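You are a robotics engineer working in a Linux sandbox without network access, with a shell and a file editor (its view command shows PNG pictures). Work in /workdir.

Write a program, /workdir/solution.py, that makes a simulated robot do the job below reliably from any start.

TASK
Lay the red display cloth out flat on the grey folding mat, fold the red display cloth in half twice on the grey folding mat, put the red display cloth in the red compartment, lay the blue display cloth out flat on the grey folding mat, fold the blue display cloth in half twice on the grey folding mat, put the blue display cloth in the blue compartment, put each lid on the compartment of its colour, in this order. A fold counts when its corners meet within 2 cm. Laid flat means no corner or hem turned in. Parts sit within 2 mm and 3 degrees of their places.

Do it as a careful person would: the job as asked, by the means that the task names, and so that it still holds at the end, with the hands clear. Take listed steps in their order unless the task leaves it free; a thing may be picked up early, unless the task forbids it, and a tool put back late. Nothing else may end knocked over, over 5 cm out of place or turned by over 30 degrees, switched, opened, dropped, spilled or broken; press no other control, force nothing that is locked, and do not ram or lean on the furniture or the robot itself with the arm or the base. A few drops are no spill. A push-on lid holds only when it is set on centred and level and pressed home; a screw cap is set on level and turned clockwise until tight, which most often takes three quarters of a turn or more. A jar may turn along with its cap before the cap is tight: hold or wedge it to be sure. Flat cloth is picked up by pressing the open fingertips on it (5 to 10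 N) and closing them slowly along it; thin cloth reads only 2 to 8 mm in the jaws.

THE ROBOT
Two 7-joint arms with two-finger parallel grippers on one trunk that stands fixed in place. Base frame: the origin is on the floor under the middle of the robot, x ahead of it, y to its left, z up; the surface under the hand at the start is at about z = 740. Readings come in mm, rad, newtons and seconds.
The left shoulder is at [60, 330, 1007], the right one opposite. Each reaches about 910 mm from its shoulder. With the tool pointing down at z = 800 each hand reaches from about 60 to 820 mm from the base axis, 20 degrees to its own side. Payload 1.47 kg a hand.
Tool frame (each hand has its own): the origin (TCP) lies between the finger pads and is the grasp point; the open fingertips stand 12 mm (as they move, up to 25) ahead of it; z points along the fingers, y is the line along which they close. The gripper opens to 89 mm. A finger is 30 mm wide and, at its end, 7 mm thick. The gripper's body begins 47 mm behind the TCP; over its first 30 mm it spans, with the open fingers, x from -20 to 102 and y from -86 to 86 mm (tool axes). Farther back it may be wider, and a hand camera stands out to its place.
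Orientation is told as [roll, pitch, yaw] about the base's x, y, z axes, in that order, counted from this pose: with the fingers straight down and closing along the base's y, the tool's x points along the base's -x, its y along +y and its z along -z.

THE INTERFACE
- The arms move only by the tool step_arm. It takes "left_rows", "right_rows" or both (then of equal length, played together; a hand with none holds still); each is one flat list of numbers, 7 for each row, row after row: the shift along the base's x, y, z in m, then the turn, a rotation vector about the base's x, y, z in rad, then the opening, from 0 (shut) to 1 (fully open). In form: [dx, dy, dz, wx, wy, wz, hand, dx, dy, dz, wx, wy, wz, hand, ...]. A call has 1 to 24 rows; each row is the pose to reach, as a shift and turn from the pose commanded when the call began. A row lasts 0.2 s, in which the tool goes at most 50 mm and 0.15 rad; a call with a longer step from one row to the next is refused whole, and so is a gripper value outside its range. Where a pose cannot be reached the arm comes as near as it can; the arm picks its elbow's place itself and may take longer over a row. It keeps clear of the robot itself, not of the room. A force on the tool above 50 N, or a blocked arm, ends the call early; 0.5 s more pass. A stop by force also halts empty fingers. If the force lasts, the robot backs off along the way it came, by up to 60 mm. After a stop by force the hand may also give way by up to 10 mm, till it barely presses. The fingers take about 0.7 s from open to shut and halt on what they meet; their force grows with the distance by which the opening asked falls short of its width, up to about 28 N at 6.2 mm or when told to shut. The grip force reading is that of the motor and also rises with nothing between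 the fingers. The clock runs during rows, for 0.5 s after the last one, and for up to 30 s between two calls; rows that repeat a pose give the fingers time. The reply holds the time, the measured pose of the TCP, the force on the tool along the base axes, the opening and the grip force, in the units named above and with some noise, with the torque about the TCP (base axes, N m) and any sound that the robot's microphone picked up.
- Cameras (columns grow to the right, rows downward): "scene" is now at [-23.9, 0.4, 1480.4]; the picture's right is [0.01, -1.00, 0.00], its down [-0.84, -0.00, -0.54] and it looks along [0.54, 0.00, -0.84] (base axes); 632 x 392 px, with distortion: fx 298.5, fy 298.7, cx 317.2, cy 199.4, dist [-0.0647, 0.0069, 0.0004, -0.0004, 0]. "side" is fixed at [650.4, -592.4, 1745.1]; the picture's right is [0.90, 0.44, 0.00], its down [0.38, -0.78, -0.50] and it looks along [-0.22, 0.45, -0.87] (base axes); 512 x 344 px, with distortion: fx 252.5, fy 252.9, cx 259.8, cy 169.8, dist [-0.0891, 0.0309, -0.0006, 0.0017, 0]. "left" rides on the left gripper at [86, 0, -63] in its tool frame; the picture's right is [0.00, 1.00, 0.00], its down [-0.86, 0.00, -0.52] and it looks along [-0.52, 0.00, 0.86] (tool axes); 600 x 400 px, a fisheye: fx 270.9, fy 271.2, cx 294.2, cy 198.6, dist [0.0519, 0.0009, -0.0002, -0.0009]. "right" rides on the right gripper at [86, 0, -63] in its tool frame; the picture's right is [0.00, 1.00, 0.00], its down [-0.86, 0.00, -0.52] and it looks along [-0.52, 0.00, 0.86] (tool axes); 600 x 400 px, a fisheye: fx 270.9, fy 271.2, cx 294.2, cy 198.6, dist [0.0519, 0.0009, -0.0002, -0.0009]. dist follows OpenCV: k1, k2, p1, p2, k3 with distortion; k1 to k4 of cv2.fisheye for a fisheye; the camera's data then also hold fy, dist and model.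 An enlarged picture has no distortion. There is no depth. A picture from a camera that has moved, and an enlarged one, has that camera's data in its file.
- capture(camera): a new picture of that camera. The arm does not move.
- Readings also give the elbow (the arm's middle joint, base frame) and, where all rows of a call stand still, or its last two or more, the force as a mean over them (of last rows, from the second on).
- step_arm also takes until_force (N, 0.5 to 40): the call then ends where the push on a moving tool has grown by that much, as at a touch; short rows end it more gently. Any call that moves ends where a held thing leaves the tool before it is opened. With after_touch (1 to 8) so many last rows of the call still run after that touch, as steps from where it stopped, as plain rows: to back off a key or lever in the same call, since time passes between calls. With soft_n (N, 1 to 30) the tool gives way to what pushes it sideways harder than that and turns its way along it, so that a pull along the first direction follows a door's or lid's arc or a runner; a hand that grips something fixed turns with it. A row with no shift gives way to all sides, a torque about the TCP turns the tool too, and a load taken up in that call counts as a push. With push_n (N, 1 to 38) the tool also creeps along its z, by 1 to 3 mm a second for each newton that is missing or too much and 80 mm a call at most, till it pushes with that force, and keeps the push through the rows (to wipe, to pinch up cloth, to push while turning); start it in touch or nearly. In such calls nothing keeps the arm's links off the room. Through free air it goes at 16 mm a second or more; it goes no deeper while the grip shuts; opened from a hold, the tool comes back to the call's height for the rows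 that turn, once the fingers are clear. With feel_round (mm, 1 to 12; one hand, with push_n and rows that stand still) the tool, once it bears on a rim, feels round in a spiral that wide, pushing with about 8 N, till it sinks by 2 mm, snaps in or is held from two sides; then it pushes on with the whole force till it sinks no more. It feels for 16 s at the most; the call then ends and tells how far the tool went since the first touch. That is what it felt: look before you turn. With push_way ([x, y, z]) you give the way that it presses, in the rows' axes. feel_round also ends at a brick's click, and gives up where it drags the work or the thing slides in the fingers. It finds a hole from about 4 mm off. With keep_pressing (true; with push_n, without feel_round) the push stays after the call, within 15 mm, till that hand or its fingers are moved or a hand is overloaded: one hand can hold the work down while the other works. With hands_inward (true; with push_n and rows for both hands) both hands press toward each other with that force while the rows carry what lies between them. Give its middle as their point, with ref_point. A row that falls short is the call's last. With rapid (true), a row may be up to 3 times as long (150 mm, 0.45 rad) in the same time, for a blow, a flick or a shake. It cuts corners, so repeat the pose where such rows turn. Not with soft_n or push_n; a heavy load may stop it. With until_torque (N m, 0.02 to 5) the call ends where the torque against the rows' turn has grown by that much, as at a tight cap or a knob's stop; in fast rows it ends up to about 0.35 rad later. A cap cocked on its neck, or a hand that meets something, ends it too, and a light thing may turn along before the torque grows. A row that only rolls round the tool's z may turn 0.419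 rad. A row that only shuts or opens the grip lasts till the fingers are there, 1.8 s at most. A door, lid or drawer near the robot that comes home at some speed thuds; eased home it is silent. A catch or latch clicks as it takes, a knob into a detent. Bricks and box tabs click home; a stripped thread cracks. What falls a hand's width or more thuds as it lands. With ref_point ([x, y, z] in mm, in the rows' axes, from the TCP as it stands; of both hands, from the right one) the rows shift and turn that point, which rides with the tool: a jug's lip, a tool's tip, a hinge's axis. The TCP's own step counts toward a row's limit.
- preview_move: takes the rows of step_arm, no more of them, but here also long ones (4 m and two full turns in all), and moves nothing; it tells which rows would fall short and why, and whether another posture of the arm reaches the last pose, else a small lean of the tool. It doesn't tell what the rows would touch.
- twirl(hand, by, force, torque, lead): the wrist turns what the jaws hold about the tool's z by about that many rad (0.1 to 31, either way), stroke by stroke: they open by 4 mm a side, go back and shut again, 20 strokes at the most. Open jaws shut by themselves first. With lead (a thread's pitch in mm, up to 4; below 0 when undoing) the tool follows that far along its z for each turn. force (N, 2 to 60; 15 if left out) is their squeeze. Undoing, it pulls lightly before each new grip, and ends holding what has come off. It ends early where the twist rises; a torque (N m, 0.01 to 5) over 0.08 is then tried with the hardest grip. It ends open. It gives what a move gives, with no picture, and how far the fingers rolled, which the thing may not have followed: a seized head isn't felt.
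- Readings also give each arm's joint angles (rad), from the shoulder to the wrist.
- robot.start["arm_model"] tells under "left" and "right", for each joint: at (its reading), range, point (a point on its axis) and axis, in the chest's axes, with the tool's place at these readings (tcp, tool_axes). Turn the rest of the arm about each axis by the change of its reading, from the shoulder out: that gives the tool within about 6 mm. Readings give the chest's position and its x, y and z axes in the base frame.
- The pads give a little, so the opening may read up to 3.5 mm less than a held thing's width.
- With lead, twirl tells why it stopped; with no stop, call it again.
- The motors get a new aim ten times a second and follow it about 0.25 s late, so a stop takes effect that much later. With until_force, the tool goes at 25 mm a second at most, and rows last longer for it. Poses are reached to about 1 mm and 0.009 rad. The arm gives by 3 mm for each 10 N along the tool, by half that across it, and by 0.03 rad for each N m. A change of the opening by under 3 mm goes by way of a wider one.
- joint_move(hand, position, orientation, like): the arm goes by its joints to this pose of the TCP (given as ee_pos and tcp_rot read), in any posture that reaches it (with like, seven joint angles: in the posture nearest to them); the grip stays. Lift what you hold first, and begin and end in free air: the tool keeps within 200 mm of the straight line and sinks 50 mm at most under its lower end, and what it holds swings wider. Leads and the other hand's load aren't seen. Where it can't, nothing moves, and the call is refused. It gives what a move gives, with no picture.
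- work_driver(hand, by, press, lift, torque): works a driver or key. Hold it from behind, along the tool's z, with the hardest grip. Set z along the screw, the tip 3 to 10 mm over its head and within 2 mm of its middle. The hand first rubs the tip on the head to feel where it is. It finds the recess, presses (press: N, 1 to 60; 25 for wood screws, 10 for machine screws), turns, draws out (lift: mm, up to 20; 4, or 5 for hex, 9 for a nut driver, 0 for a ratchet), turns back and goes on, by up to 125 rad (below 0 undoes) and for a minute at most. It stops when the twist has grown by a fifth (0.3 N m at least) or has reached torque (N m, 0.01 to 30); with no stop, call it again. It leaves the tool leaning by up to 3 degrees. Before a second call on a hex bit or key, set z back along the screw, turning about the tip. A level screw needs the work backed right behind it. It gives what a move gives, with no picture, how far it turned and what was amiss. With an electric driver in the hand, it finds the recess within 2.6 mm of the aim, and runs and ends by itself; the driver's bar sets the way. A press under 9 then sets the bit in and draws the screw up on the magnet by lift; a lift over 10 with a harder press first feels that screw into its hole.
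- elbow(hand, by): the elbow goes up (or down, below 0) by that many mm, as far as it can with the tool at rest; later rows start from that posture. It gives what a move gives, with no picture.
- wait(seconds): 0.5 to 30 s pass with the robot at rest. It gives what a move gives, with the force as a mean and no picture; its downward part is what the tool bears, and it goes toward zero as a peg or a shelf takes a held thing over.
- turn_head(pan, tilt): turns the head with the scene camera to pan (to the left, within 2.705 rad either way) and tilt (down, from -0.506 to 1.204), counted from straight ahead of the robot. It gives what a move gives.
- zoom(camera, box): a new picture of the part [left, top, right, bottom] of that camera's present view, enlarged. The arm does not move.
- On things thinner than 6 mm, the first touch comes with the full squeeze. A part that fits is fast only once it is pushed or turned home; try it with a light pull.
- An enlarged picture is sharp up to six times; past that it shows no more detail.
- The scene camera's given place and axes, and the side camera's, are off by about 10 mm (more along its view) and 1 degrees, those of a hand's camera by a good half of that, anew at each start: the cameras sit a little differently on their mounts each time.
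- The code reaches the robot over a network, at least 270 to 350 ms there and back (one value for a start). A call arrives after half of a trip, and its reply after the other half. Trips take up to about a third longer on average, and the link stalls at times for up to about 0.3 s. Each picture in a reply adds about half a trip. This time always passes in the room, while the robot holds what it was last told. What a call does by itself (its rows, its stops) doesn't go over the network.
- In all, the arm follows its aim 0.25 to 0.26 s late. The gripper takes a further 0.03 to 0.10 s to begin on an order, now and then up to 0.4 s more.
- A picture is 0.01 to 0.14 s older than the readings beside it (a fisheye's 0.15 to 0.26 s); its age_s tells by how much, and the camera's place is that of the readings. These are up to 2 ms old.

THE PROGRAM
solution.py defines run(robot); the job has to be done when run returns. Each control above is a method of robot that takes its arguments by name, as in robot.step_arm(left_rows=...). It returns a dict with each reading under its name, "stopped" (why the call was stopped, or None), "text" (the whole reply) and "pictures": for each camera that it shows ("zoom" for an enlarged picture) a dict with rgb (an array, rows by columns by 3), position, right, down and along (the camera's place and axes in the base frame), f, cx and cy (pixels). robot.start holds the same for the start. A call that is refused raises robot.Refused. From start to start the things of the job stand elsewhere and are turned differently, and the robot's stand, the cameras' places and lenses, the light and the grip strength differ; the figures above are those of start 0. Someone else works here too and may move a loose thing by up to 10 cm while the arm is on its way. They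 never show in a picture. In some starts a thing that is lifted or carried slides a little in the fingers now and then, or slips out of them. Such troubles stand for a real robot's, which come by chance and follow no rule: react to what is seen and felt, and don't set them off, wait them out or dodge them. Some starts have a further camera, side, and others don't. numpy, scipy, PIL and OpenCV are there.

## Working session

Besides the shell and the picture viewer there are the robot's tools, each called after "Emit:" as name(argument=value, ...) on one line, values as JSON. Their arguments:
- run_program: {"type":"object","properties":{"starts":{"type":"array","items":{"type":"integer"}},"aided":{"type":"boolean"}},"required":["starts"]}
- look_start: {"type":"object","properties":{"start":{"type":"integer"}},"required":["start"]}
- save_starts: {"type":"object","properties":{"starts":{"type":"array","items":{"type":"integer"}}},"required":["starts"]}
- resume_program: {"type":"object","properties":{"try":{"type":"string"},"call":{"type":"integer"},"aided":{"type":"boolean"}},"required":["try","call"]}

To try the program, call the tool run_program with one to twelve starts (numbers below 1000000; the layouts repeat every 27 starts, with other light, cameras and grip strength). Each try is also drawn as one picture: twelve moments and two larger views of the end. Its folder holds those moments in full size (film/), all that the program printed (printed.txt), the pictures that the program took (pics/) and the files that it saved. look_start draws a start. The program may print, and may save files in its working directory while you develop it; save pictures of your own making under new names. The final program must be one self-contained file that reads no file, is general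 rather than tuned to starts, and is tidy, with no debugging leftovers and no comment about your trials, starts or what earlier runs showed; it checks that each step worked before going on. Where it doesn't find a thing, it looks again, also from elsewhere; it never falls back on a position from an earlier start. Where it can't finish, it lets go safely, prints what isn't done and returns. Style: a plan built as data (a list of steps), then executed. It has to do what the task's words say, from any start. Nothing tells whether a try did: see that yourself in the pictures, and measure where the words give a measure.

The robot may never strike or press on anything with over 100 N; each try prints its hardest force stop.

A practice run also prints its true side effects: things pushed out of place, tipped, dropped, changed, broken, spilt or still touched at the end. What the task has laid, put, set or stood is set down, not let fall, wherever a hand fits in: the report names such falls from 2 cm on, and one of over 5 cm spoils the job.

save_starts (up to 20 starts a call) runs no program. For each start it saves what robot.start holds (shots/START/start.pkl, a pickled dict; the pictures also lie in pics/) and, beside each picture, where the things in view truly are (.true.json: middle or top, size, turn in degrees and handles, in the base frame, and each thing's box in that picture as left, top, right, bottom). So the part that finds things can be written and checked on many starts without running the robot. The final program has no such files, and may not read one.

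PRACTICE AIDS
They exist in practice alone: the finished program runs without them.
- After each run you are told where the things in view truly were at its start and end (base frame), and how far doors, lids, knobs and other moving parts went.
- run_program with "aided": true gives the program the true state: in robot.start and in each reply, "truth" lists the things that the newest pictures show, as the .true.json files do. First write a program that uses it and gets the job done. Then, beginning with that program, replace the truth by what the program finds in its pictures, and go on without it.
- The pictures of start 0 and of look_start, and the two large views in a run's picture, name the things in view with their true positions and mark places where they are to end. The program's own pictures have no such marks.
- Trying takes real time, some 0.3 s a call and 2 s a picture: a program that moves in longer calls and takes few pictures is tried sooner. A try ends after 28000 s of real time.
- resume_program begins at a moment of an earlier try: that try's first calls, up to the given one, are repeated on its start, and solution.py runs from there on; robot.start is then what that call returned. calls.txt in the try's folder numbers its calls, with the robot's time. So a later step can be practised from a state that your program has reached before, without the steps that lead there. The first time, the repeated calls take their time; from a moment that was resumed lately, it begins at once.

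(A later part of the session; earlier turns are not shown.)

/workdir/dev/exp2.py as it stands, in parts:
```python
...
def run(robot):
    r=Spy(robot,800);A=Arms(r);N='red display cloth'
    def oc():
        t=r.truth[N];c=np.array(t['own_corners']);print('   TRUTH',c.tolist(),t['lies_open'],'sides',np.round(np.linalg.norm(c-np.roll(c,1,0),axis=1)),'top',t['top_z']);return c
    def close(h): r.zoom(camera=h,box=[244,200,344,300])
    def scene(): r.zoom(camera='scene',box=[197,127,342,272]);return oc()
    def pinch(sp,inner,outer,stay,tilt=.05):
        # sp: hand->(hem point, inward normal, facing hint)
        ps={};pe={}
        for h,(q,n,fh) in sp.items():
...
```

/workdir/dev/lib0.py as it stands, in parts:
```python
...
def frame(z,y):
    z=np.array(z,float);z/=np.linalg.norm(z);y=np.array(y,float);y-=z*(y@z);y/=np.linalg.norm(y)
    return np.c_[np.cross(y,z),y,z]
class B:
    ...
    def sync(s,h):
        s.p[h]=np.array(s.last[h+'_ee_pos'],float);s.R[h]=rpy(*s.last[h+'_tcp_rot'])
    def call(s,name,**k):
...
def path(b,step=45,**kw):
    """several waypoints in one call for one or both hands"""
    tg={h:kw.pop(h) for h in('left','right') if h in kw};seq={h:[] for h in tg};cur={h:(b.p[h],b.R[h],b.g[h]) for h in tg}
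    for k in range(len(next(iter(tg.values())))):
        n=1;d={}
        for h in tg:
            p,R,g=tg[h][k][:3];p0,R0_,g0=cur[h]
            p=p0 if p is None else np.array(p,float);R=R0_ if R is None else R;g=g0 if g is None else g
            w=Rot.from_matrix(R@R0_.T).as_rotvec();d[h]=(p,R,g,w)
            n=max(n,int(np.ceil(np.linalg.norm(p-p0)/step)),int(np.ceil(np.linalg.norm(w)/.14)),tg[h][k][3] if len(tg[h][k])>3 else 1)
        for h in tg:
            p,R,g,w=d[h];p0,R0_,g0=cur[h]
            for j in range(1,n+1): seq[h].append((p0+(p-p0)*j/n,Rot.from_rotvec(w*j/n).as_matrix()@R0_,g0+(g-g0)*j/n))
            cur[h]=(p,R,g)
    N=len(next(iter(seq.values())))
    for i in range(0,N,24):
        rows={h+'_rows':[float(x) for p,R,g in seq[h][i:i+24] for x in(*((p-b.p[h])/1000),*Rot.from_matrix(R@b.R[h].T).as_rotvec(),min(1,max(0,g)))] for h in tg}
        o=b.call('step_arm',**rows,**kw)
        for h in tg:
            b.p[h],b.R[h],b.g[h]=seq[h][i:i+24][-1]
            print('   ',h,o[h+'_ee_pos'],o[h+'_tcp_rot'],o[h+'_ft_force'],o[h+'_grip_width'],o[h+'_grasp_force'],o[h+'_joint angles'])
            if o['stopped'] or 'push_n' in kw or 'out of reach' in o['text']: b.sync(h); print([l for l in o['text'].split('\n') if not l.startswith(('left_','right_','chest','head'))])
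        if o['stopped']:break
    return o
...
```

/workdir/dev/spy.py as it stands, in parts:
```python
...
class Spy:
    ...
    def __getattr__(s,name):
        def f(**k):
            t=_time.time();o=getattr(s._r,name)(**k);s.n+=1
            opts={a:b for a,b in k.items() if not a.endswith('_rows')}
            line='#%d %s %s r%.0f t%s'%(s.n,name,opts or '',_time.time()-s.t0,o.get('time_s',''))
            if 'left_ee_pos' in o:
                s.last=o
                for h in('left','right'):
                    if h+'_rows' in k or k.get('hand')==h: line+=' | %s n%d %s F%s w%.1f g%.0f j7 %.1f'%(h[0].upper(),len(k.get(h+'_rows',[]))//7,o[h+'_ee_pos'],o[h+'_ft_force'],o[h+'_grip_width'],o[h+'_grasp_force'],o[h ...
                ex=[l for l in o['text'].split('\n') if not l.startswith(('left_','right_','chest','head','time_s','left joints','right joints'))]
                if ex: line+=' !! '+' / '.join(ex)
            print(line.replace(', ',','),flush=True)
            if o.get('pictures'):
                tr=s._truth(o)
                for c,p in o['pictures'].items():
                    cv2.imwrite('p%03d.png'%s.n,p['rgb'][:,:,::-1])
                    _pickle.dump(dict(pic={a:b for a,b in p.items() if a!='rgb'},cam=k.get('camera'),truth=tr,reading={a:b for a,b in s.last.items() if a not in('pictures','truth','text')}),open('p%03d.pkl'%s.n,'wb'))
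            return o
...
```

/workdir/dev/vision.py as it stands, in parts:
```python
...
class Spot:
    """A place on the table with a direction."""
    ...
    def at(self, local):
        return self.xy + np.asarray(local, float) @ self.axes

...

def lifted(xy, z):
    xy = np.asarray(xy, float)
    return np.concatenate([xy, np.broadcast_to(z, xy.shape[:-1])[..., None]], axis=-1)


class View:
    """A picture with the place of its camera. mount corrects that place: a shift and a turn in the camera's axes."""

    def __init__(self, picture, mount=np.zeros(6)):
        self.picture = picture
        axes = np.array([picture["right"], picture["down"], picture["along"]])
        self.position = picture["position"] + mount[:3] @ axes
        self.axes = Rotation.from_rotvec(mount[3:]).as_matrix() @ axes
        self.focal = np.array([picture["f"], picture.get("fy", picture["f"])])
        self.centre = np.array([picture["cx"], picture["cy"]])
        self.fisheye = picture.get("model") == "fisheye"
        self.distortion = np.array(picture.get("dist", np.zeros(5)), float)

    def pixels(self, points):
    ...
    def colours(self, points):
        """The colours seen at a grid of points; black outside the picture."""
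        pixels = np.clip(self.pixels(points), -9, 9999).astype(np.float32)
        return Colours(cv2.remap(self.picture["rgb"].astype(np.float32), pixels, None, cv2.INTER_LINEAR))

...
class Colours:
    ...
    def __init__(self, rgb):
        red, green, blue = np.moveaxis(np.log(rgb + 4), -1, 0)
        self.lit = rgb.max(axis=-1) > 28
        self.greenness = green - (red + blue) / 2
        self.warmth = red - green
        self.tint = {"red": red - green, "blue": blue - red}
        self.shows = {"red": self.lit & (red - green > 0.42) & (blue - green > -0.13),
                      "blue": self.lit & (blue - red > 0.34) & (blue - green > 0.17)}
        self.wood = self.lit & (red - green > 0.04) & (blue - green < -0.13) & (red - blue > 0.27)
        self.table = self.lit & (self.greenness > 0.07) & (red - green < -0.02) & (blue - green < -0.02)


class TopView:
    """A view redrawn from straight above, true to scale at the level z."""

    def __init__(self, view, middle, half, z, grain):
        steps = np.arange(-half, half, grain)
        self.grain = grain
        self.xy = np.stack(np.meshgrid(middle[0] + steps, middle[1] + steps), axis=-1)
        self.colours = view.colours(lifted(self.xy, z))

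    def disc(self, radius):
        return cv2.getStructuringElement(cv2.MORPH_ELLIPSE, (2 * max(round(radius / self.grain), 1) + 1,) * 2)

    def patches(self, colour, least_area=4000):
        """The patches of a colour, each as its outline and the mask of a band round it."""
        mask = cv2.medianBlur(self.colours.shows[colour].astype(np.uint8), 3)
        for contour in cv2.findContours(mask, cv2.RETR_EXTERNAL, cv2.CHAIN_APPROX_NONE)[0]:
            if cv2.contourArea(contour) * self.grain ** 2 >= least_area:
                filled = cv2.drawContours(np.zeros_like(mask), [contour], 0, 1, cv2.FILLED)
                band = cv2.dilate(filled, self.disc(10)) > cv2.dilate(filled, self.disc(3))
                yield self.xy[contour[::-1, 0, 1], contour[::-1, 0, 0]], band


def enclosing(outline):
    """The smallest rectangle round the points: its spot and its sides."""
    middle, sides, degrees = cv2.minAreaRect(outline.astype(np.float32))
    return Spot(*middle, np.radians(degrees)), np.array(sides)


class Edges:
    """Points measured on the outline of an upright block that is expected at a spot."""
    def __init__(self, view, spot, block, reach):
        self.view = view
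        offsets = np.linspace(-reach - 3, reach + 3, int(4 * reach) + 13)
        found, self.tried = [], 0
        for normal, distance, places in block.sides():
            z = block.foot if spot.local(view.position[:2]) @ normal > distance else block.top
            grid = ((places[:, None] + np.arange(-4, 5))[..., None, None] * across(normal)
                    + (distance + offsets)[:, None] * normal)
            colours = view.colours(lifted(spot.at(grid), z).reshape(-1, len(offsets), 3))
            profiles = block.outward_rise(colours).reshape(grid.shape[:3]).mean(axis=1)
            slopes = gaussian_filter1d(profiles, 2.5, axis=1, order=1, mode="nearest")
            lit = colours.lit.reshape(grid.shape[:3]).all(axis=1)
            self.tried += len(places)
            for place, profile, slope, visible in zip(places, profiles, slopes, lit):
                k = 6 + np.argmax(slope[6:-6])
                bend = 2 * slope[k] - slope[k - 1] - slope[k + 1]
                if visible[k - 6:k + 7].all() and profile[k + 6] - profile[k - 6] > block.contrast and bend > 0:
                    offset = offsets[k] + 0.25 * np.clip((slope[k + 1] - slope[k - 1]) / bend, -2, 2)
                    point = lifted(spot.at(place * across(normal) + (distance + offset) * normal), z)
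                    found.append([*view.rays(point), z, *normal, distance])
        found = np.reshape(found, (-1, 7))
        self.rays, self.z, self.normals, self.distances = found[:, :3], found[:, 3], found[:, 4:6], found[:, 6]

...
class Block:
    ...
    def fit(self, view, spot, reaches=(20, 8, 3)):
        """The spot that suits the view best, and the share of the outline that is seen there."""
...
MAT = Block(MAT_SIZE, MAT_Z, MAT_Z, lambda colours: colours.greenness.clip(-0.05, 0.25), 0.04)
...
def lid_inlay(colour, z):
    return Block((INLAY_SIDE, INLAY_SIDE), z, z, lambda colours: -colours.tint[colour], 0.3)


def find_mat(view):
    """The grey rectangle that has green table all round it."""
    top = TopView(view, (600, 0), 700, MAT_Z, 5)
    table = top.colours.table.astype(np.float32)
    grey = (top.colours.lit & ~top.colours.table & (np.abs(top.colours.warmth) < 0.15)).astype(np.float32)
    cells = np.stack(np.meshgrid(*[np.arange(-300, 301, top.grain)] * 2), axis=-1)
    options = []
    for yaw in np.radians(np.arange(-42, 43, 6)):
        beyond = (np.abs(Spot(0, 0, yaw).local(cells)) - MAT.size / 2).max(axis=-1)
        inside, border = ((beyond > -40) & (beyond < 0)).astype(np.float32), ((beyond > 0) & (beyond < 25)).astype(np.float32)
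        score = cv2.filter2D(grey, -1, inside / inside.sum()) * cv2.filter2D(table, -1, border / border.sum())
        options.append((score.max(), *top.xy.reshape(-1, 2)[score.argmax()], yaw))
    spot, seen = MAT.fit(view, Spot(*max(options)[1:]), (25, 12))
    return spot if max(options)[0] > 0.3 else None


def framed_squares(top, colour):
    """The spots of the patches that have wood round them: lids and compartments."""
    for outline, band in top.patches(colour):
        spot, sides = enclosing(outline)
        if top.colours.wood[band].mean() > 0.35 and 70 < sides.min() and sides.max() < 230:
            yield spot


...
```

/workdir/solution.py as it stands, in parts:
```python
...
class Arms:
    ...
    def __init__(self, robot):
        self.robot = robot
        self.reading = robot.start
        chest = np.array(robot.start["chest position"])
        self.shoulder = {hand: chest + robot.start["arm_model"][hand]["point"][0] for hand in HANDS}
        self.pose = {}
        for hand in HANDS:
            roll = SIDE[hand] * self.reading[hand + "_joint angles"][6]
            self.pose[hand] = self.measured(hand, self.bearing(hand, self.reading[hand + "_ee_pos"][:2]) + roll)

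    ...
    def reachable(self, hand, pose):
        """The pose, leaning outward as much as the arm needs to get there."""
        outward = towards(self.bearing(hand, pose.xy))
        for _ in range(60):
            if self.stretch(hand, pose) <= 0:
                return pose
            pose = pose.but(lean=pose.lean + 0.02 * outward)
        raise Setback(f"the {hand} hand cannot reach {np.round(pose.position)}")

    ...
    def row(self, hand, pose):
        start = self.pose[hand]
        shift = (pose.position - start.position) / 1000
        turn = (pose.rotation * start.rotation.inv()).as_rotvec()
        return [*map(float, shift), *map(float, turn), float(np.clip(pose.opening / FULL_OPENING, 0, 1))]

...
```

View /workdir/pics/m.png

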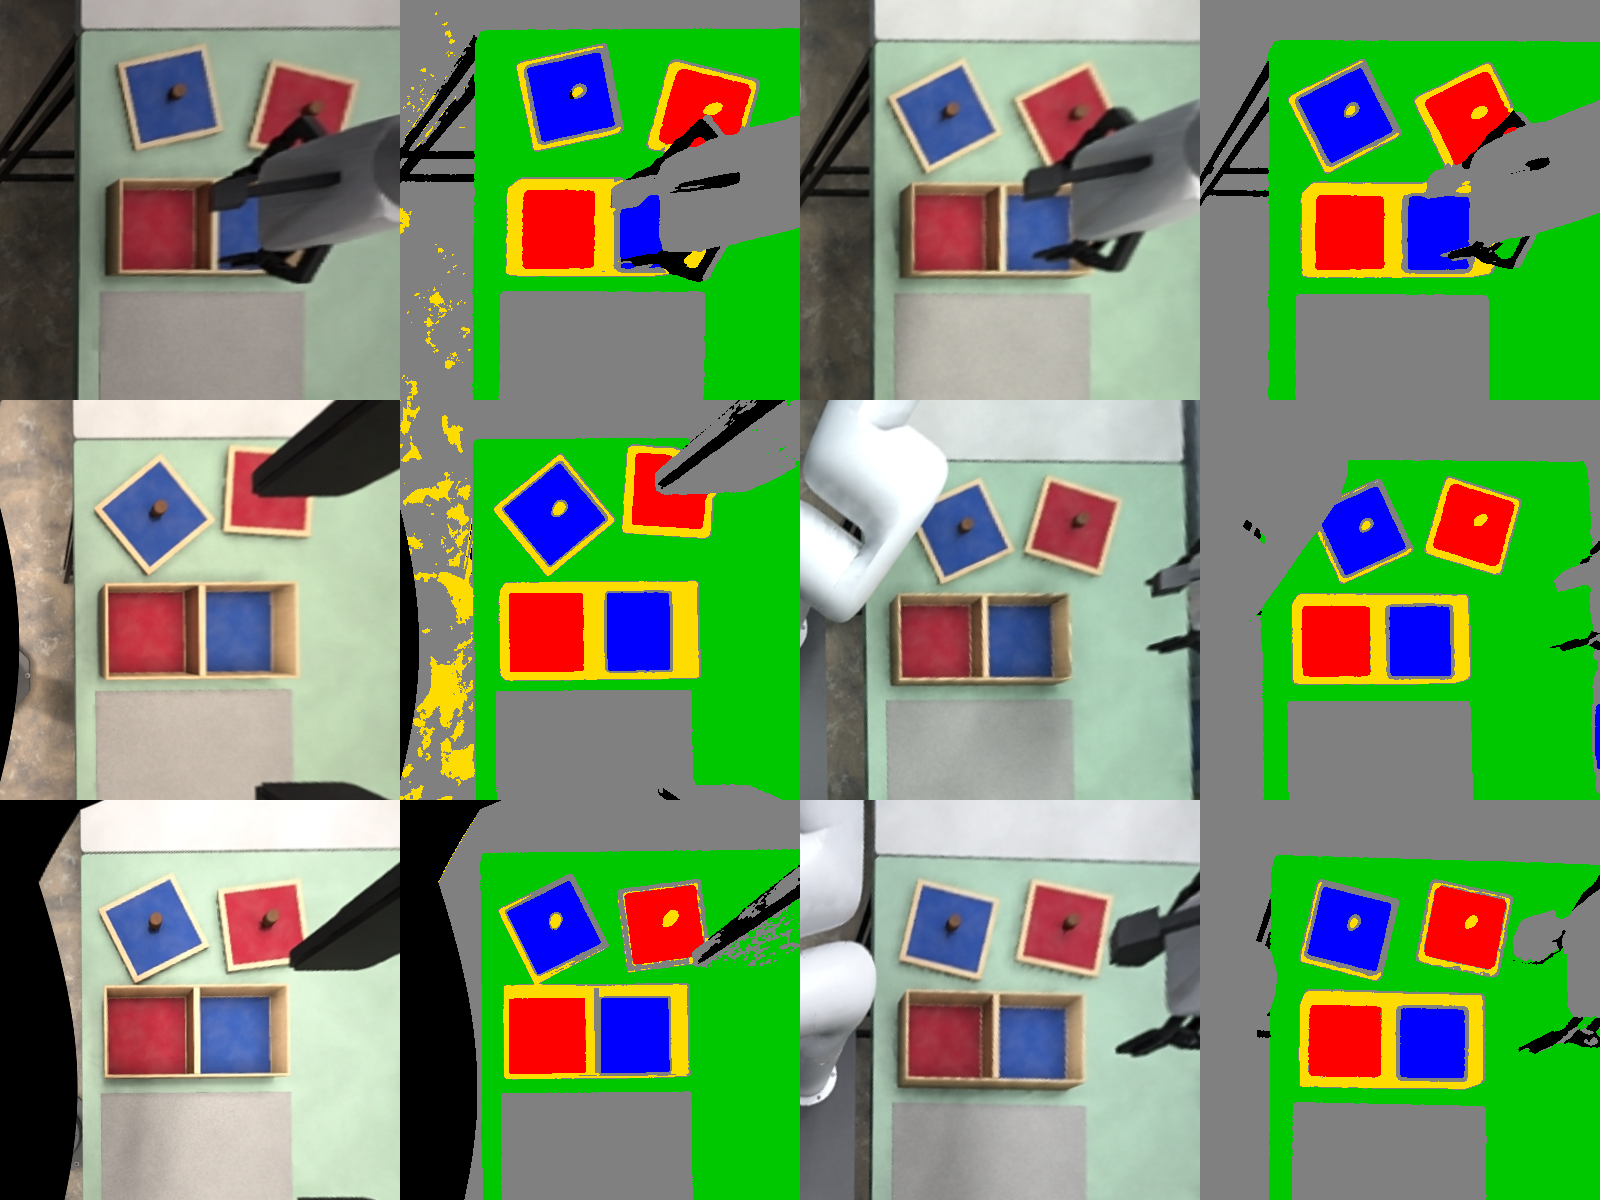

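```bash
cd /workdir; cp dev/motion.py dev/motion_old.py; cat > dev/head.py <<'EOF'
"""Flattens, folds and boxes two display cloths, then puts the lids on their compartments.

Lengths are in mm and angles in rad, in the robot's base frame.
"""
from collections import namedtuple
from itertools import combinations, permutations, product

import cv2
import numpy as np
from scipy.ndimage import gaussian_filter1d, minimum_filter1d
from scipy.optimize import least_squares
from scipy.spatial.distance import cdist
from scipy.spatial.transform import Rotation

# The things of the job
COLOURS = ("red", "blue")
TABLE_Z = 740.0
MAT_SIZE, MAT_Z = (400.0, 330.0), TABLE_Z + 2
BOX_SIZE, BOX_FLOOR, BOX_TOP = (352.0, 176.0), TABLE_Z + 6, TABLE_Z + 44
COMPARTMENT_SIDE, COMPARTMENT_AT = 164.0, {"red": (-88.0, 0.0), "blue": (88.0, 0.0)}
INLAY_SIDE, LID_THICKNESS, PLUG_DEPTH = 149.0, 12.0, 6.0
CLOTH_SIDE = 250.0
CLEAR_Z = TABLE_Z + 95

# The robot
HANDS = ("left", "right")
SIDE = {"left": 1.0, "right": -1.0}
OTHER = {"left": "right", "right": "left", "red": "blue", "blue": "red"}
FULL_OPENING, FINGER_AHEAD, FINGER_WIDTH, FINGER_THICKNESS = 89.0, 26.0, 30.0, 7.0
CAMERA_AT = np.array([86.0, 0.0, -63.0])
CAMERA_AXES = np.array([[0.0, 1.0, 0.0], [-0.857, 0.0, -0.516], [-0.516, 0.0, 0.857]])
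WRIST_BEHIND, WRIST_ASIDE, WRIST_REACH, WRIST_ROLL = 247.0, 76.0, 634.0, 2.55
NEAREST_REACH = 265.0
HAND_BALLS = np.array([[0, 0, 5, 32], [0, 35, -55, 32], [0, -35, -55, 32], [0, 0, -110, 54], [0, 0, -165, 54],
                       [0, 0, -215, 54], [0, 0, -265, 62], [86, 0, -63, 26], [66, 0, -105, 24], [-62, 0, -150, 28]])
ROW_TIME, ROW_TURN, ROWS_PER_CALL = 0.2, 0.14, 24


class Setback(Exception):
    """A step did not work out."""


def unit(v):
    v = np.asarray(v, float)
    return v / max(np.linalg.norm(v), 1e-9)


def distance(a, b):
    return float(np.linalg.norm(np.subtract(a, b)))


def heading(v):
    return float(np.arctan2(v[1], v[0]))


def towards(angle):
    return np.array([np.cos(angle), np.sin(angle)])


def across(v):
    return np.array([-v[1], v[0]])


def wrap(angle, period=2 * np.pi):
    return (angle + period / 2) % period - period / 2
EOF
cat > dev/motion.py <<'EOF'


# ---------------------------------------------------------------- moving

class Pose:
    """A hand's pose, told by its fingertips: xy is their middle and z their lowest point.

    facing is the bearing of the camera's side of the hand, counted on without wrapping; the fingers close across it.
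    lean is the way the fingers point off the vertical, and its length is the angle.
    """

    def __init__(self, xy, z, facing, lean=(0.0, 0.0), opening=0.0):
        self.xy, self.z, self.facing = np.array(xy, float), float(z), float(facing)
        self.lean, self.opening = np.array(lean, float), float(opening)

    def but(self, **changes):
        return Pose(**{**vars(self), **changes})

    def shifted(self, xy=(0.0, 0.0), z=0.0):
        return self.but(xy=self.xy + xy, z=self.z + z)

    def blend(self, other, t):
        return Pose(**{name: value + t * (getattr(other, name) - value) for name, value in vars(self).items()})

    def turned(self, angle, about):
        turn = np.array([towards(angle), across(towards(angle))])
        return self.but(xy=about + (self.xy - about) @ turn, facing=self.facing + angle, lean=self.lean @ turn)

    def with_point_at(self, tool_point, place):
        shift = place - self.tcp - self.rotation.apply(tool_point)
        return self.shifted(shift[:2], shift[2])

    @property
    def rotation(self):
        return Rotation.from_rotvec([self.lean[1], -self.lean[0], 0]) * Rotation.from_euler("xz", [np.pi, self.facing])

    @property
    def tcp(self):
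        axes = self.rotation.as_matrix()
        dip = np.abs(axes[2, :2]) @ [FINGER_WIDTH / 2, min(self.opening, 45) / 2 + FINGER_THICKNESS]
        return np.array([*self.xy, self.z + dip]) - FINGER_AHEAD * axes[:, 2]


def each(poses, change):
    return {hand: change(pose) for hand, pose in poses.items()}


class Arms:
    """Moves the two hands through waypoints, each a dict of poses by hand, and keeps them apart."""

    def __init__(self, robot):
        self.robot = robot
        self.reading = robot.start
        chest = np.array(robot.start["chest position"])
        self.shoulder = {hand: chest + robot.start["arm_model"][hand]["point"][0] for hand in HANDS}
        self.height_error = dict.fromkeys(HANDS, 0.0)
        self.pose = {}
        for hand in HANDS:
            roll = SIDE[hand] * self.reading[hand + "_joint angles"][6]
            self.pose[hand] = self.measured(hand, self.bearing(hand, self.reading[hand + "_ee_pos"][:2]) + roll)

    def bearing(self, hand, xy):
        return heading(xy - self.shoulder[hand][:2])

    def range_to(self, hand, xy):
        return distance(xy, self.shoulder[hand][:2])

    def width(self, hand):
        return self.reading[hand + "_grip_width"]

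    def force(self, hand):
        return np.array(self.reading[hand + "_ft_force"])

    def tool_frame(self, hand):
        turn = Rotation.from_euler("xyz", self.reading[hand + "_tcp_rot"]) * Rotation.from_euler("y", np.pi)
        return np.array(self.reading[hand + "_ee_pos"], float), turn

    def measured(self, hand, near_facing=None, opening=None):
        tcp, turn = self.tool_frame(hand)
        fingers = turn.apply([0, 0, 1])
        lean = unit(fingers[:2]) * np.arccos(np.clip(-fingers[2], -1, 1))
        facing = heading((Rotation.from_rotvec([-lean[1], lean[0], 0]) * turn).apply([1, 0, 0]))
        near = self.pose[hand].facing if near_facing is None else near_facing
        pose = Pose((0, 0), 0, near + wrap(facing - near), lean, self.width(hand) if opening is None else opening)
        return pose.with_point_at(np.zeros(3), tcp).shifted(z=-self.height_error[hand])

    def take_bearings(self, hands):
        """Counts further moves from where the hands really are, which takes out the arms' sag."""
        for hand in hands:
            self.pose[hand] = self.measured(hand, opening=self.pose[hand].opening)

    def overreach(self, hand, pose):
        fingers = pose.rotation.apply([0, 0, 1])
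        arm = pose.tcp - WRIST_BEHIND * fingers - self.shoulder[hand]
        along = arm @ fingers
        return np.hypot(along, np.linalg.norm(arm - along * fingers) - WRIST_ASIDE) - WRIST_REACH

    def reachable(self, hand, pose):
        """The pose, leaning outward as much as the arm needs to get there."""
        outward = towards(self.bearing(hand, pose.xy))
        for _ in range(12):
            missing = self.overreach(hand, pose)
            if missing <= 1:
                return pose
            pose = pose.but(lean=pose.lean + min(missing / 270, 0.2) * outward)
        raise Setback(f"the {hand} hand cannot reach {np.round(pose.tcp)}")

    def can_face(self, hand, pose):
        return abs(pose.facing - self.bearing(hand, pose.xy)) <= WRIST_ROLL

    def clearance(self, poses):
        """The gap between the two hands with their cameras, wrists and forearms."""
        middles = []
        for hand in HANDS:
            balls = poses[hand].tcp + poses[hand].rotation.apply(HAND_BALLS[:, :3])
            wrist = poses[hand].tcp + poses[hand].rotation.apply([0, 0, -WRIST_BEHIND])
            home = unit((self.shoulder[hand] - wrist) * [1, 1, 0])
            middles.append(np.vstack([balls, wrist + np.outer([76, 150], home)]))
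        radii = np.r_[HAND_BALLS[:, 3], 60, 60]
        return (cdist(*middles) - radii - radii[:, None]).min()

    def rows(self, waypoints, speed=240.0, least_rows=1):
        rows = [self.pose]
        for waypoint in waypoints:
            last = rows[-1]
            goal = {hand: self.reachable(hand, pose) for hand, pose in waypoint.items()}
            count = max(least_rows, *(distance(pose.tcp, last[hand].tcp) / (speed * ROW_TIME) for hand, pose in goal.items()),
                        *(np.hypot(pose.facing - last[hand].facing, distance(pose.lean, last[hand].lean)) / ROW_TURN
                          for hand, pose in goal.items()))
            for count in int(np.ceil(count)) + np.array([0, 1, 2, 4, 8, 16]):
                leg = [{**last, **{hand: self.reachable(hand, last[hand].blend(pose, (k + 1) / count))
                                   for hand, pose in goal.items()}} for k in range(count)]
                if all((b[hand].rotation * a[hand].rotation.inv()).magnitude() < 0.149 and distance(a[hand].tcp, b[hand].tcp) < 49.9
                       for a, b in zip([last] + leg, leg) for hand in goal):
                    break
            rows += leg
        return rows[1:]

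    def keeps_apart(self, rows):
        return min(map(self.clearance, rows)) >= min(0, self.clearance(self.pose) - 2)

    def play(self, rows, hands, **options):
        """Sends rows to the robot. Returns why they ended early, or None."""
        for first in range(0, len(rows), ROWS_PER_CALL):
            part = rows[first:first + ROWS_PER_CALL]
            numbers = {hand + "_rows": [number for row in part for number in self.numbers(hand, row[hand])] for hand in hands}
            self.reading = self.robot.step_arm(**numbers, **options)
            trouble = self.reading["stopped"] or ("out of reach" if "out of reach" in self.reading["text"] else None)
            self.pose = dict(part[-1])
            if trouble or "push_n" in options:
                for hand in hands:
                    self.pose[hand] = self.measured(hand, part[len(part) // 2][hand].facing, part[-1][hand].opening)
            if trouble:
                return trouble
        return None

    def numbers(self, hand, pose):
        start = self.pose[hand]
        turn = (pose.rotation * start.rotation.inv()).as_rotvec()
        return [float(number) for number in (*(pose.tcp - start.tcp) / 1000, *turn, np.clip(pose.opening / FULL_OPENING, 0, 1))]

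    def attempt(self, *waypoints, speed=240.0, least_rows=1, **options):
        """A move that may be stopped. Returns why it was, or None."""
        rows = self.rows(waypoints, speed, least_rows)
        if not self.keeps_apart(rows):
            raise Setback("the hands would meet")
        return self.play(rows, {hand for waypoint in waypoints for hand in waypoint}, **options)

    def move(self, *waypoints, **options):
        trouble = self.attempt(*waypoints, **options)
        if trouble:
            raise Setback(f"a move ended early: {trouble}")

    def travel(self, goals):
        """Takes hands to their goals above everything on the table, and round each other if need be."""
        risen = {hand: self.pose[hand].but(z=max(self.pose[hand].z, CLEAR_Z)) for hand in goals}
        above = each(goals, lambda pose: pose.but(z=max(pose.z, CLEAR_Z)))
        for apart in (0, 50, 100, 160):
            detour = [{hand: pose.shifted((0, SIDE[hand] * apart)) for hand, pose in poses.items()} for poses in (risen, above)]
            rows = self.rows([risen, *detour, above, goals], least_rows=0) or [self.pose]
            if self.keeps_apart(rows):
                trouble = self.play(rows, goals)
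                if trouble:
                    raise Setback(f"a move ended early: {trouble}")
                return
        raise Setback("the hands would meet")

    def aside(self, hand, xy):
        """A pose that leaves the room over xy to the other hand."""
        place = np.array([np.clip(xy[0], 400, 480), SIDE[hand] * np.clip(SIDE[hand] * xy[1] + 400, 200, 560)])
        bearing = self.bearing(hand, place)
        return Pose(place, TABLE_Z + 200, np.clip(self.pose[hand].facing, bearing - 2, bearing + 2), opening=FULL_OPENING)

    def vantage(self, hand, xy, height, facing):
        """A pose with the hand's camera as nearly above xy as the arm allows, the fingers out of its view."""
        outward = towards(self.bearing(hand, xy))
        for short in sorted(range(-240, 500, 20), key=abs):
            lean = 0.28 * towards(facing) + np.arctan2(short, height) * outward
            camera = np.array([*(xy - short * outward), TABLE_Z + height])
            pose = Pose(xy, 0, facing, lean, FULL_OPENING).with_point_at(CAMERA_AT, camera)
            if self.overreach(hand, pose) <= -10 and self.range_to(hand, pose.xy - WRIST_BEHIND * lean) >= NEAREST_REACH:
                return pose
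        raise Setback(f"the {hand} hand cannot look at {np.round(xy)}")
EOF
python3 - <<'EOF'
import re
p='/workdir/dev/vision.py';s=open(p).read()
s=s.replace('''    """A picture with the place of its camera. mount corrects that place: a shift and a turn in the camera's axes."""

    def __init__(self, picture, mount=np.zeros(6)):
        self.picture = picture
''','''    """A picture with its camera. mount corrects the camera's place (a shift and a turn), gains its colour cast."""

    def __init__(self, picture, mount=np.zeros(6), gains=np.ones(3)):
        self.picture, self.gains = picture, gains
''')
s=s.replace("pixels, None, cv2.INTER_LINEAR))","pixels, None, cv2.INTER_LINEAR) * self.gains)")
s=s.replace('''self.lit & (red - green > 0.42) & (blue - green > -0.13)''','''self.lit & (red - green > 0.36) & (blue - green > -0.08)''')
s=s.replace('''(blue - red > 0.34) & (blue - green > 0.17)''','''(blue - red > 0.32) & (blue - green > 0.16)''')
s=s.replace('''self.lit & (red - green > 0.04) & (blue - green < -0.13) & (red - blue > 0.27)''','''self.lit & (red - green > -0.06) & (blue - green < -0.05) & (red - blue > 0.06)''')
s=s.replace('''(self.greenness > 0.07) & (red - green < -0.02) & (blue - green < -0.02)''','''(self.greenness > 0.07) & (red - green < -0.02) & (blue - green < 0.0)''')
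s=s.replace("for normal, distance, places in block.sides()","for normal, out, places in block.sides()").replace("@ normal > distance","@ normal > out").replace("(distance + offset","(out + offset").replace("*normal, distance]","*normal, out]")
s+='''

def find_lid(view, colour, near, z):
    """The best fitting lid of that colour, which is told from a compartment by its knob, and the share of it seen."""
    top = TopView(view, near, 450, z, 2)
    options = []
    for spot in framed_squares(top, colour):
        spot, seen = lid_inlay(colour, z).fit(view, spot, (8, 5, 3))
        knob = view.colours(lifted(spot.at([[(0, 0), (4, 0), (-4, 0), (0, 4), (0, -4)]]), z + 10))
        if knob.shows[colour].mean() < 0.5:
            options.append((spot, seen))
    return max(options, key=lambda option: option[1], default=(None, 0.0))


def find_cloth(view, colour, near, half, grain):
    """The outline of the patch of that colour nearest to the place that lies on the table and has no wood round it."""
    top = TopView(view, near, half, MAT_Z + 1, grain)
    ground = top.colours.table | top.colours.grey
    outlines = [outline for outline, band in top.patches(colour)
                if top.colours.wood[band].mean() < 0.3 and ground[band].mean() > 0.45]
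    return min(outlines, key=lambda outline: distance(outline.mean(axis=0), near), default=None)


class Eyes:
    """Takes pictures and knows how each camera really sits."""

    def __init__(self, robot, arms):
        self.robot, self.arms = robot, arms
        self.full = dict(robot.start["pictures"])
        self.mount = {camera: np.zeros(6) for camera in self.full}
        self.gains = {camera: np.ones(3) for camera in self.full}

    def look(self, camera, points=None):
        """A new view from the camera, enlarged round the points if any are given."""
        if points is None:
            picture = self.full[camera] = self.robot.capture(camera=camera)["pictures"][camera]
        else:
            picture = self.robot.zoom(camera=camera, box=self.box_round(camera, points))["pictures"]["zoom"]
        return View(picture, self.mount[camera], self.gains[camera])

    def box_round(self, camera, points):
        picture = dict(self.full[camera])
        if camera in HANDS:
            tcp, turn = self.arms.tool_frame(camera)
            picture.update(zip(("right", "down", "along"), turn.apply(CAMERA_AXES)), position=tcp + turn.apply(CAMERA_AT))
        pixels = View(picture, self.mount[camera]).pixels(points)
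        size = np.array(picture["rgb"].shape[1::-1])
        low = np.clip(pixels.min(axis=0), 0, size - 40)
        return [int(number) for number in (*low, *np.clip(pixels.max(axis=0), low + 40, size))]

    def calibrate(self, pictures, mat):
        """Fits the cameras' mounts and the mat's spot to (camera, picture) pairs. Returns the spot and each share seen."""
        cameras = sorted({camera for camera, _ in pictures})
        spread = np.concatenate([np.repeat([6.0, 0.01], 3) * (1 if camera in HANDS else 2) for camera in cameras])
        numbers = np.concatenate([mat.numbers(), *(self.mount[camera] for camera in cameras)])

        def views(numbers):
            mounts = dict(zip(cameras, numbers[3:].reshape(-1, 6)))
            return [View(picture, mounts[camera]) for camera, picture in pictures]

        def misses(numbers, edges):
            return [seen.misses(Spot(*numbers[:3]), view) for seen, view in zip(edges, views(numbers))]

        for reaches in ((30, 18), (8,), (4,), (3,)):
            edges = [Edges(view, MAT.fit(view, Spot(*numbers[:3]), reaches)[0], MAT, reaches[-1]) for view in views(numbers)]
            numbers = least_squares(lambda v: np.concatenate([*misses(v, edges), 0.5 * v[3:] / spread]), numbers,
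                                    loss="soft_l1", f_scale=reaches[-1] / 6, x_scale=np.r_[5, 5, 0.01, spread], max_nfev=40).x
        mat = Spot(*numbers[:3])
        self.mount.update(zip(cameras, numbers[3:].reshape(-1, 6)))
        for (camera, _), view in zip(pictures, views(numbers)):
            grey = np.median(TopView(view, mat.xy, 140, MAT_Z, 5).colours.rgb.reshape(-1, 3), axis=0) + 1
            self.gains[camera] = grey.mean() / grey
        return mat, [np.sum(np.abs(miss) < 1.5) / seen.tried for miss, seen in zip(misses(numbers, edges), edges)]
'''
s=s.replace("        self.lit = rgb.max(axis=-1) > 28\n","        self.rgb = rgb\n        self.lit = rgb.max(axis=-1) > 28\n")
s=s.replace('''

class TopView''','''        self.grey = self.lit & ~self.table & (np.abs(red - green) < 0.17) & (np.abs(blue - green) < 0.17)


class TopView''').replace("< 0.0)\n        self.grey","< 0.0)\n        self.grey")
s=s.replace("grey = (top.colours.lit & ~top.colours.table & (np.abs(top.colours.warmth) < 0.15)).astype(np.float32)","grey = top.colours.grey.astype(np.float32)")
s=s.replace('''def lifted(''','''def ring(xy, radius, z=TABLE_Z):
    return np.array([[*(xy + radius * towards(angle)), z] for angle in np.arange(12) * np.pi / 6])


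def lifted(''')
open(p,'w').write(s)
EOF
sed -n 62,85p dev/vision.py
cat > dev/cloth.py <<'EOF'


# ---------------------------------------------------------------- reading a cloth's shape

Grip = namedtuple("Grip", "xy inward")
Tip = namedtuple("Tip", "index xy angle bluntness")


class Cloth:
    """A cloth as seen from above: its outline, anticlockwise with a point for every mm, and the tips on it."""

    def __init__(self, outline):
        points = gaussian_filter1d(outline, 1.2, axis=0, mode="wrap")
        area = cv2.contourArea(points.astype(np.float32), True)
        points = np.vstack([points, points[:1]])[::1 if area > 0 else -1]
        along = np.r_[0, np.cumsum(np.linalg.norm(np.diff(points, axis=0), axis=1))]
        self.outline = np.stack([np.interp(np.arange(along[-1]), along, values) for values in points.T], axis=1)
        self.spread = abs(area) / CLOTH_SIDE ** 2
        self.middle = self.outline.mean(axis=0)
        coarse, fine = self.angles(0, 14), self.angles(0, 5)
        wide = self.angles(5, 30)
        indices = np.flatnonzero((coarse == minimum_filter1d(coarse, 25, mode="wrap")) & (coarse < 150))
        self.tips = [Tip(k, self.outline[k], wide[k], fine[k]) for k in indices]

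    def point(self, index):
        return self.outline[np.asarray(index) % len(self.outline)]

    def angles(self, near, far):
        """The inner angle, in degrees, between the stretches of outline on either side of each point."""
        k = np.arange(len(self.outline))
        ahead, behind = ((self.point(k + way * far) - self.point(k + way * near)) @ [1, 1j] for way in (1, -1))
        return np.degrees(np.angle(behind * ahead.conj()) + 0.6) % 360 - np.degrees(0.6)

    def bulges(self, first, length):
        """How far the outline stands out of, and falls back from, the chord over a stretch of it."""
        points = self.point(first + np.sign(length) * np.arange(abs(length) + 1))
        inward = (points - points[0]) @ across(unit(points[-1] - points[0])) * np.sign(length)
        return -inward.min(), inward.max()

    def straight_run(self, tip, way):
        return next((run for run in range(20, 260, 4) if max(self.bulges(tip.index + 3 * way, way * run)) > 4), 260)

    def grip(self, tip, way, along=15):
        """A grip on the hem, so far from the tip along the outline (way is 1 or -1)."""
        k = tip.index + way * int(along)
        return Grip(self.point(k), way * across(unit(self.point(k + 16 * way) - self.point(k - 10 * way))))

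    def corners(self):
        """The four outermost points: near right, far right, far left, near left."""
        yaw = wrap(enclosing(self.outline)[0].yaw, np.pi / 2)
        return [int(np.argmax(self.outline @ towards(yaw + np.pi / 4 * k))) for k in (-3, -1, 1, 3)]

    def sides(self):
        """The lengths of the right, far, left and near side."""
        corners = self.point(self.corners())
        return np.linalg.norm(np.roll(corners, -1, axis=0) - corners, axis=1)

    def lies_flat(self):
        corners = self.point(self.corners())
        diagonals = np.linalg.norm(corners[:2] - corners[2:], axis=1)
        return self.spread > 0.94 and self.sides().min() > 0.94 * CLOTH_SIDE and diagonals.min() > 1.34 * CLOTH_SIDE

    def hem_pairs(self, let_go):
        """Pairs of grips at what may be the two ends of one hem, the likeliest first."""
        options = []
        for a, b in permutations(self.tips, 2):
            length, span = (b.index - a.index) % len(self.outline), distance(a.xy, b.xy)
            if not 0.74 * CLOTH_SIDE < span < 1.04 * CLOTH_SIDE or length > 1.3 * CLOTH_SIDE:
                continue
            out, back = self.bulges(a.index, length)
            doubt = max(0, 0.96 * CLOTH_SIDE - span) / 25 + max(0, span - CLOTH_SIDE) / 5 + max(0, out - 6) / 10 + max(0, back - 8) / 20
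            for tip in (a, b):
                doubt += max(0, tip.angle - 96) / 10 + max(0, 82 - tip.angle) / 40 + max(0, tip.bluntness - 125) / 25
                doubt += 0.4 * any(distance(tip.xy, xy) < 35 for xy in let_go)
            if doubt < 3:
                options.append((doubt, (self.grip(a, 1), self.grip(b, -1))))
        return [grips for _, grips in sorted(options, key=lambda option: option[0])]

    def head_and_tail_pairs(self, let_go):
        """Grips for a cloth that was dragged out by one point. Its tail is a free corner; stretched between the head
        and the hem beside that corner, the cloth keeps just one fold, which leaves a whole hem uncovered."""
        tail = max(self.tips, key=lambda tip: distance(tip.xy, let_go[0]))
        head = max(self.tips, key=lambda tip: distance(tip.xy, tail.xy))
        length = distance(head.xy, tail.xy)
        if length < 1.08 * CLOTH_SIDE:
            return []
        way = max((1, -1), key=lambda way: self.straight_run(tail, way))
        along = np.clip(self.straight_run(tail, way) - 35, 40, 70) if length > 1.27 * CLOTH_SIDE else 15
        return [(self.grip(head, side, 18), self.grip(tail, way, along)) for side in (-way, way)]

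    def single_grips(self, let_go):
        """Grips at the tips, those most like a free corner first."""
        def doubt(tip):
            return (max(tip.angle, 70) + tip.bluntness - 0.3 * distance(tip.xy, self.middle)
                    + 80 * any(distance(tip.xy, xy) < 45 for xy in let_go))

        return [(self.grip(tip, max((1, -1), key=lambda way: self.straight_run(tip, way)), 17),)
                for tip in sorted(self.tips, key=doubt)]
EOF
cat > dev/t3.py <<'EOF'
import pickle,json,glob,time,sys
exec(''.join(open(f'dev/{n}.py').read() for n in('head','motion','vision','cloth')))
ims=[]
for f in sys.argv[1:]:
    o=pickle.load(open(f,'rb'));p=o['pic'];p['rgb']=cv2.imread(f[:-3]+'png')[:,:,::-1]
    t=[x for x in o['truth'] if x['name']=='red display cloth']
    if not t or t[0]['top_z']>830: continue
    t=t[0];v=View(p);c=np.array(t['centre'][:2]);ol=find_cloth(v,'red',c,200,1)
    top=TopView(v,c,200,743,1);im=cv2.remap(np.ascontiguousarray(p['rgb'][:,:,::-1]),v.pixels(lifted(top.xy,743)).astype(np.float32),None,1)
    P=lambda q:tuple(int(x) for x in np.round(q-c+200))
    if ol is not None:
        C=Cloth(ol)
        for tp in C.tips: cv2.circle(im,P(tp.xy),3,(255,0,0),-1);cv2.putText(im,'%d/%d'%(tp.angle,tp.bluntness),P(tp.xy+[-20,-4]),0,.5,(0,0,0),1)
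        pr=C.hem_pairs([]);g=pr[0] if pr else C.single_grips([])[0]
        for q in g: cv2.line(im,P(q.xy),P(q.xy+20*q.inward),(0,255,255),3)
        cv2.putText(im,'%s %.2f/%.2f %s'%(f.split('start')[-1][:-4],C.spread,t['lies_open'],C.lies_flat()),(3,16),0,.55,(255,255,255),2)
    ims.append(cv2.resize(im,(266,266),interpolation=cv2.INTER_AREA))
ims=ims[:36];ims+=[ims[0]*0]*(-len(ims)%6)
cv2.imwrite('pics/m.png',np.vstack([np.hstack(ims[i:i+6]) for i in range(0,len(ims),6)]))
EOF
python3 dev/t3.py runs/005_start{0,3,4,5,6,7,9,14,19}/p*.pkl
```

```text
    def rays(self, points):
        return (points - self.position) @ self.axes.T

    def hits(self, rays, z):
        """Where rays given in the camera's axes meet the level z."""
        ways = rays @ self.axes
        return self.position[:2] + ways[:, :2] * ((z - self.position[2]) / ways[:, 2])[:, None]


class Colours:
    """Colour ratios, which hardly depend on the light, and the materials they stand for."""

    def __init__(self, rgb):
        red, green, blue = np.moveaxis(np.log(rgb + 4), -1, 0)
        self.rgb = rgb
        self.lit = rgb.max(axis=-1) > 28
        self.greenness = green - (red + blue) / 2
        self.warmth = red - green
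        self.tint = {"red": red - green, "blue": blue - red}
        self.shows = {"red": self.lit & (red - green > 0.36) & (blue - green > -0.08),
                      "blue": self.lit & (blue - red > 0.32) & (blue - green > 0.16)}
        self.wood = self.lit & (red - green > -0.06) & (blue - green < -0.05) & (red - blue > 0.06)
        self.table = self.lit & (self.greenness > 0.07) & (red - green < -0.02) & (blue - green < 0.0)
        self.grey = self.lit & ~self.table & (np.abs(red - green) < 0.17) & (np.abs(blue - green) < 0.17)
```

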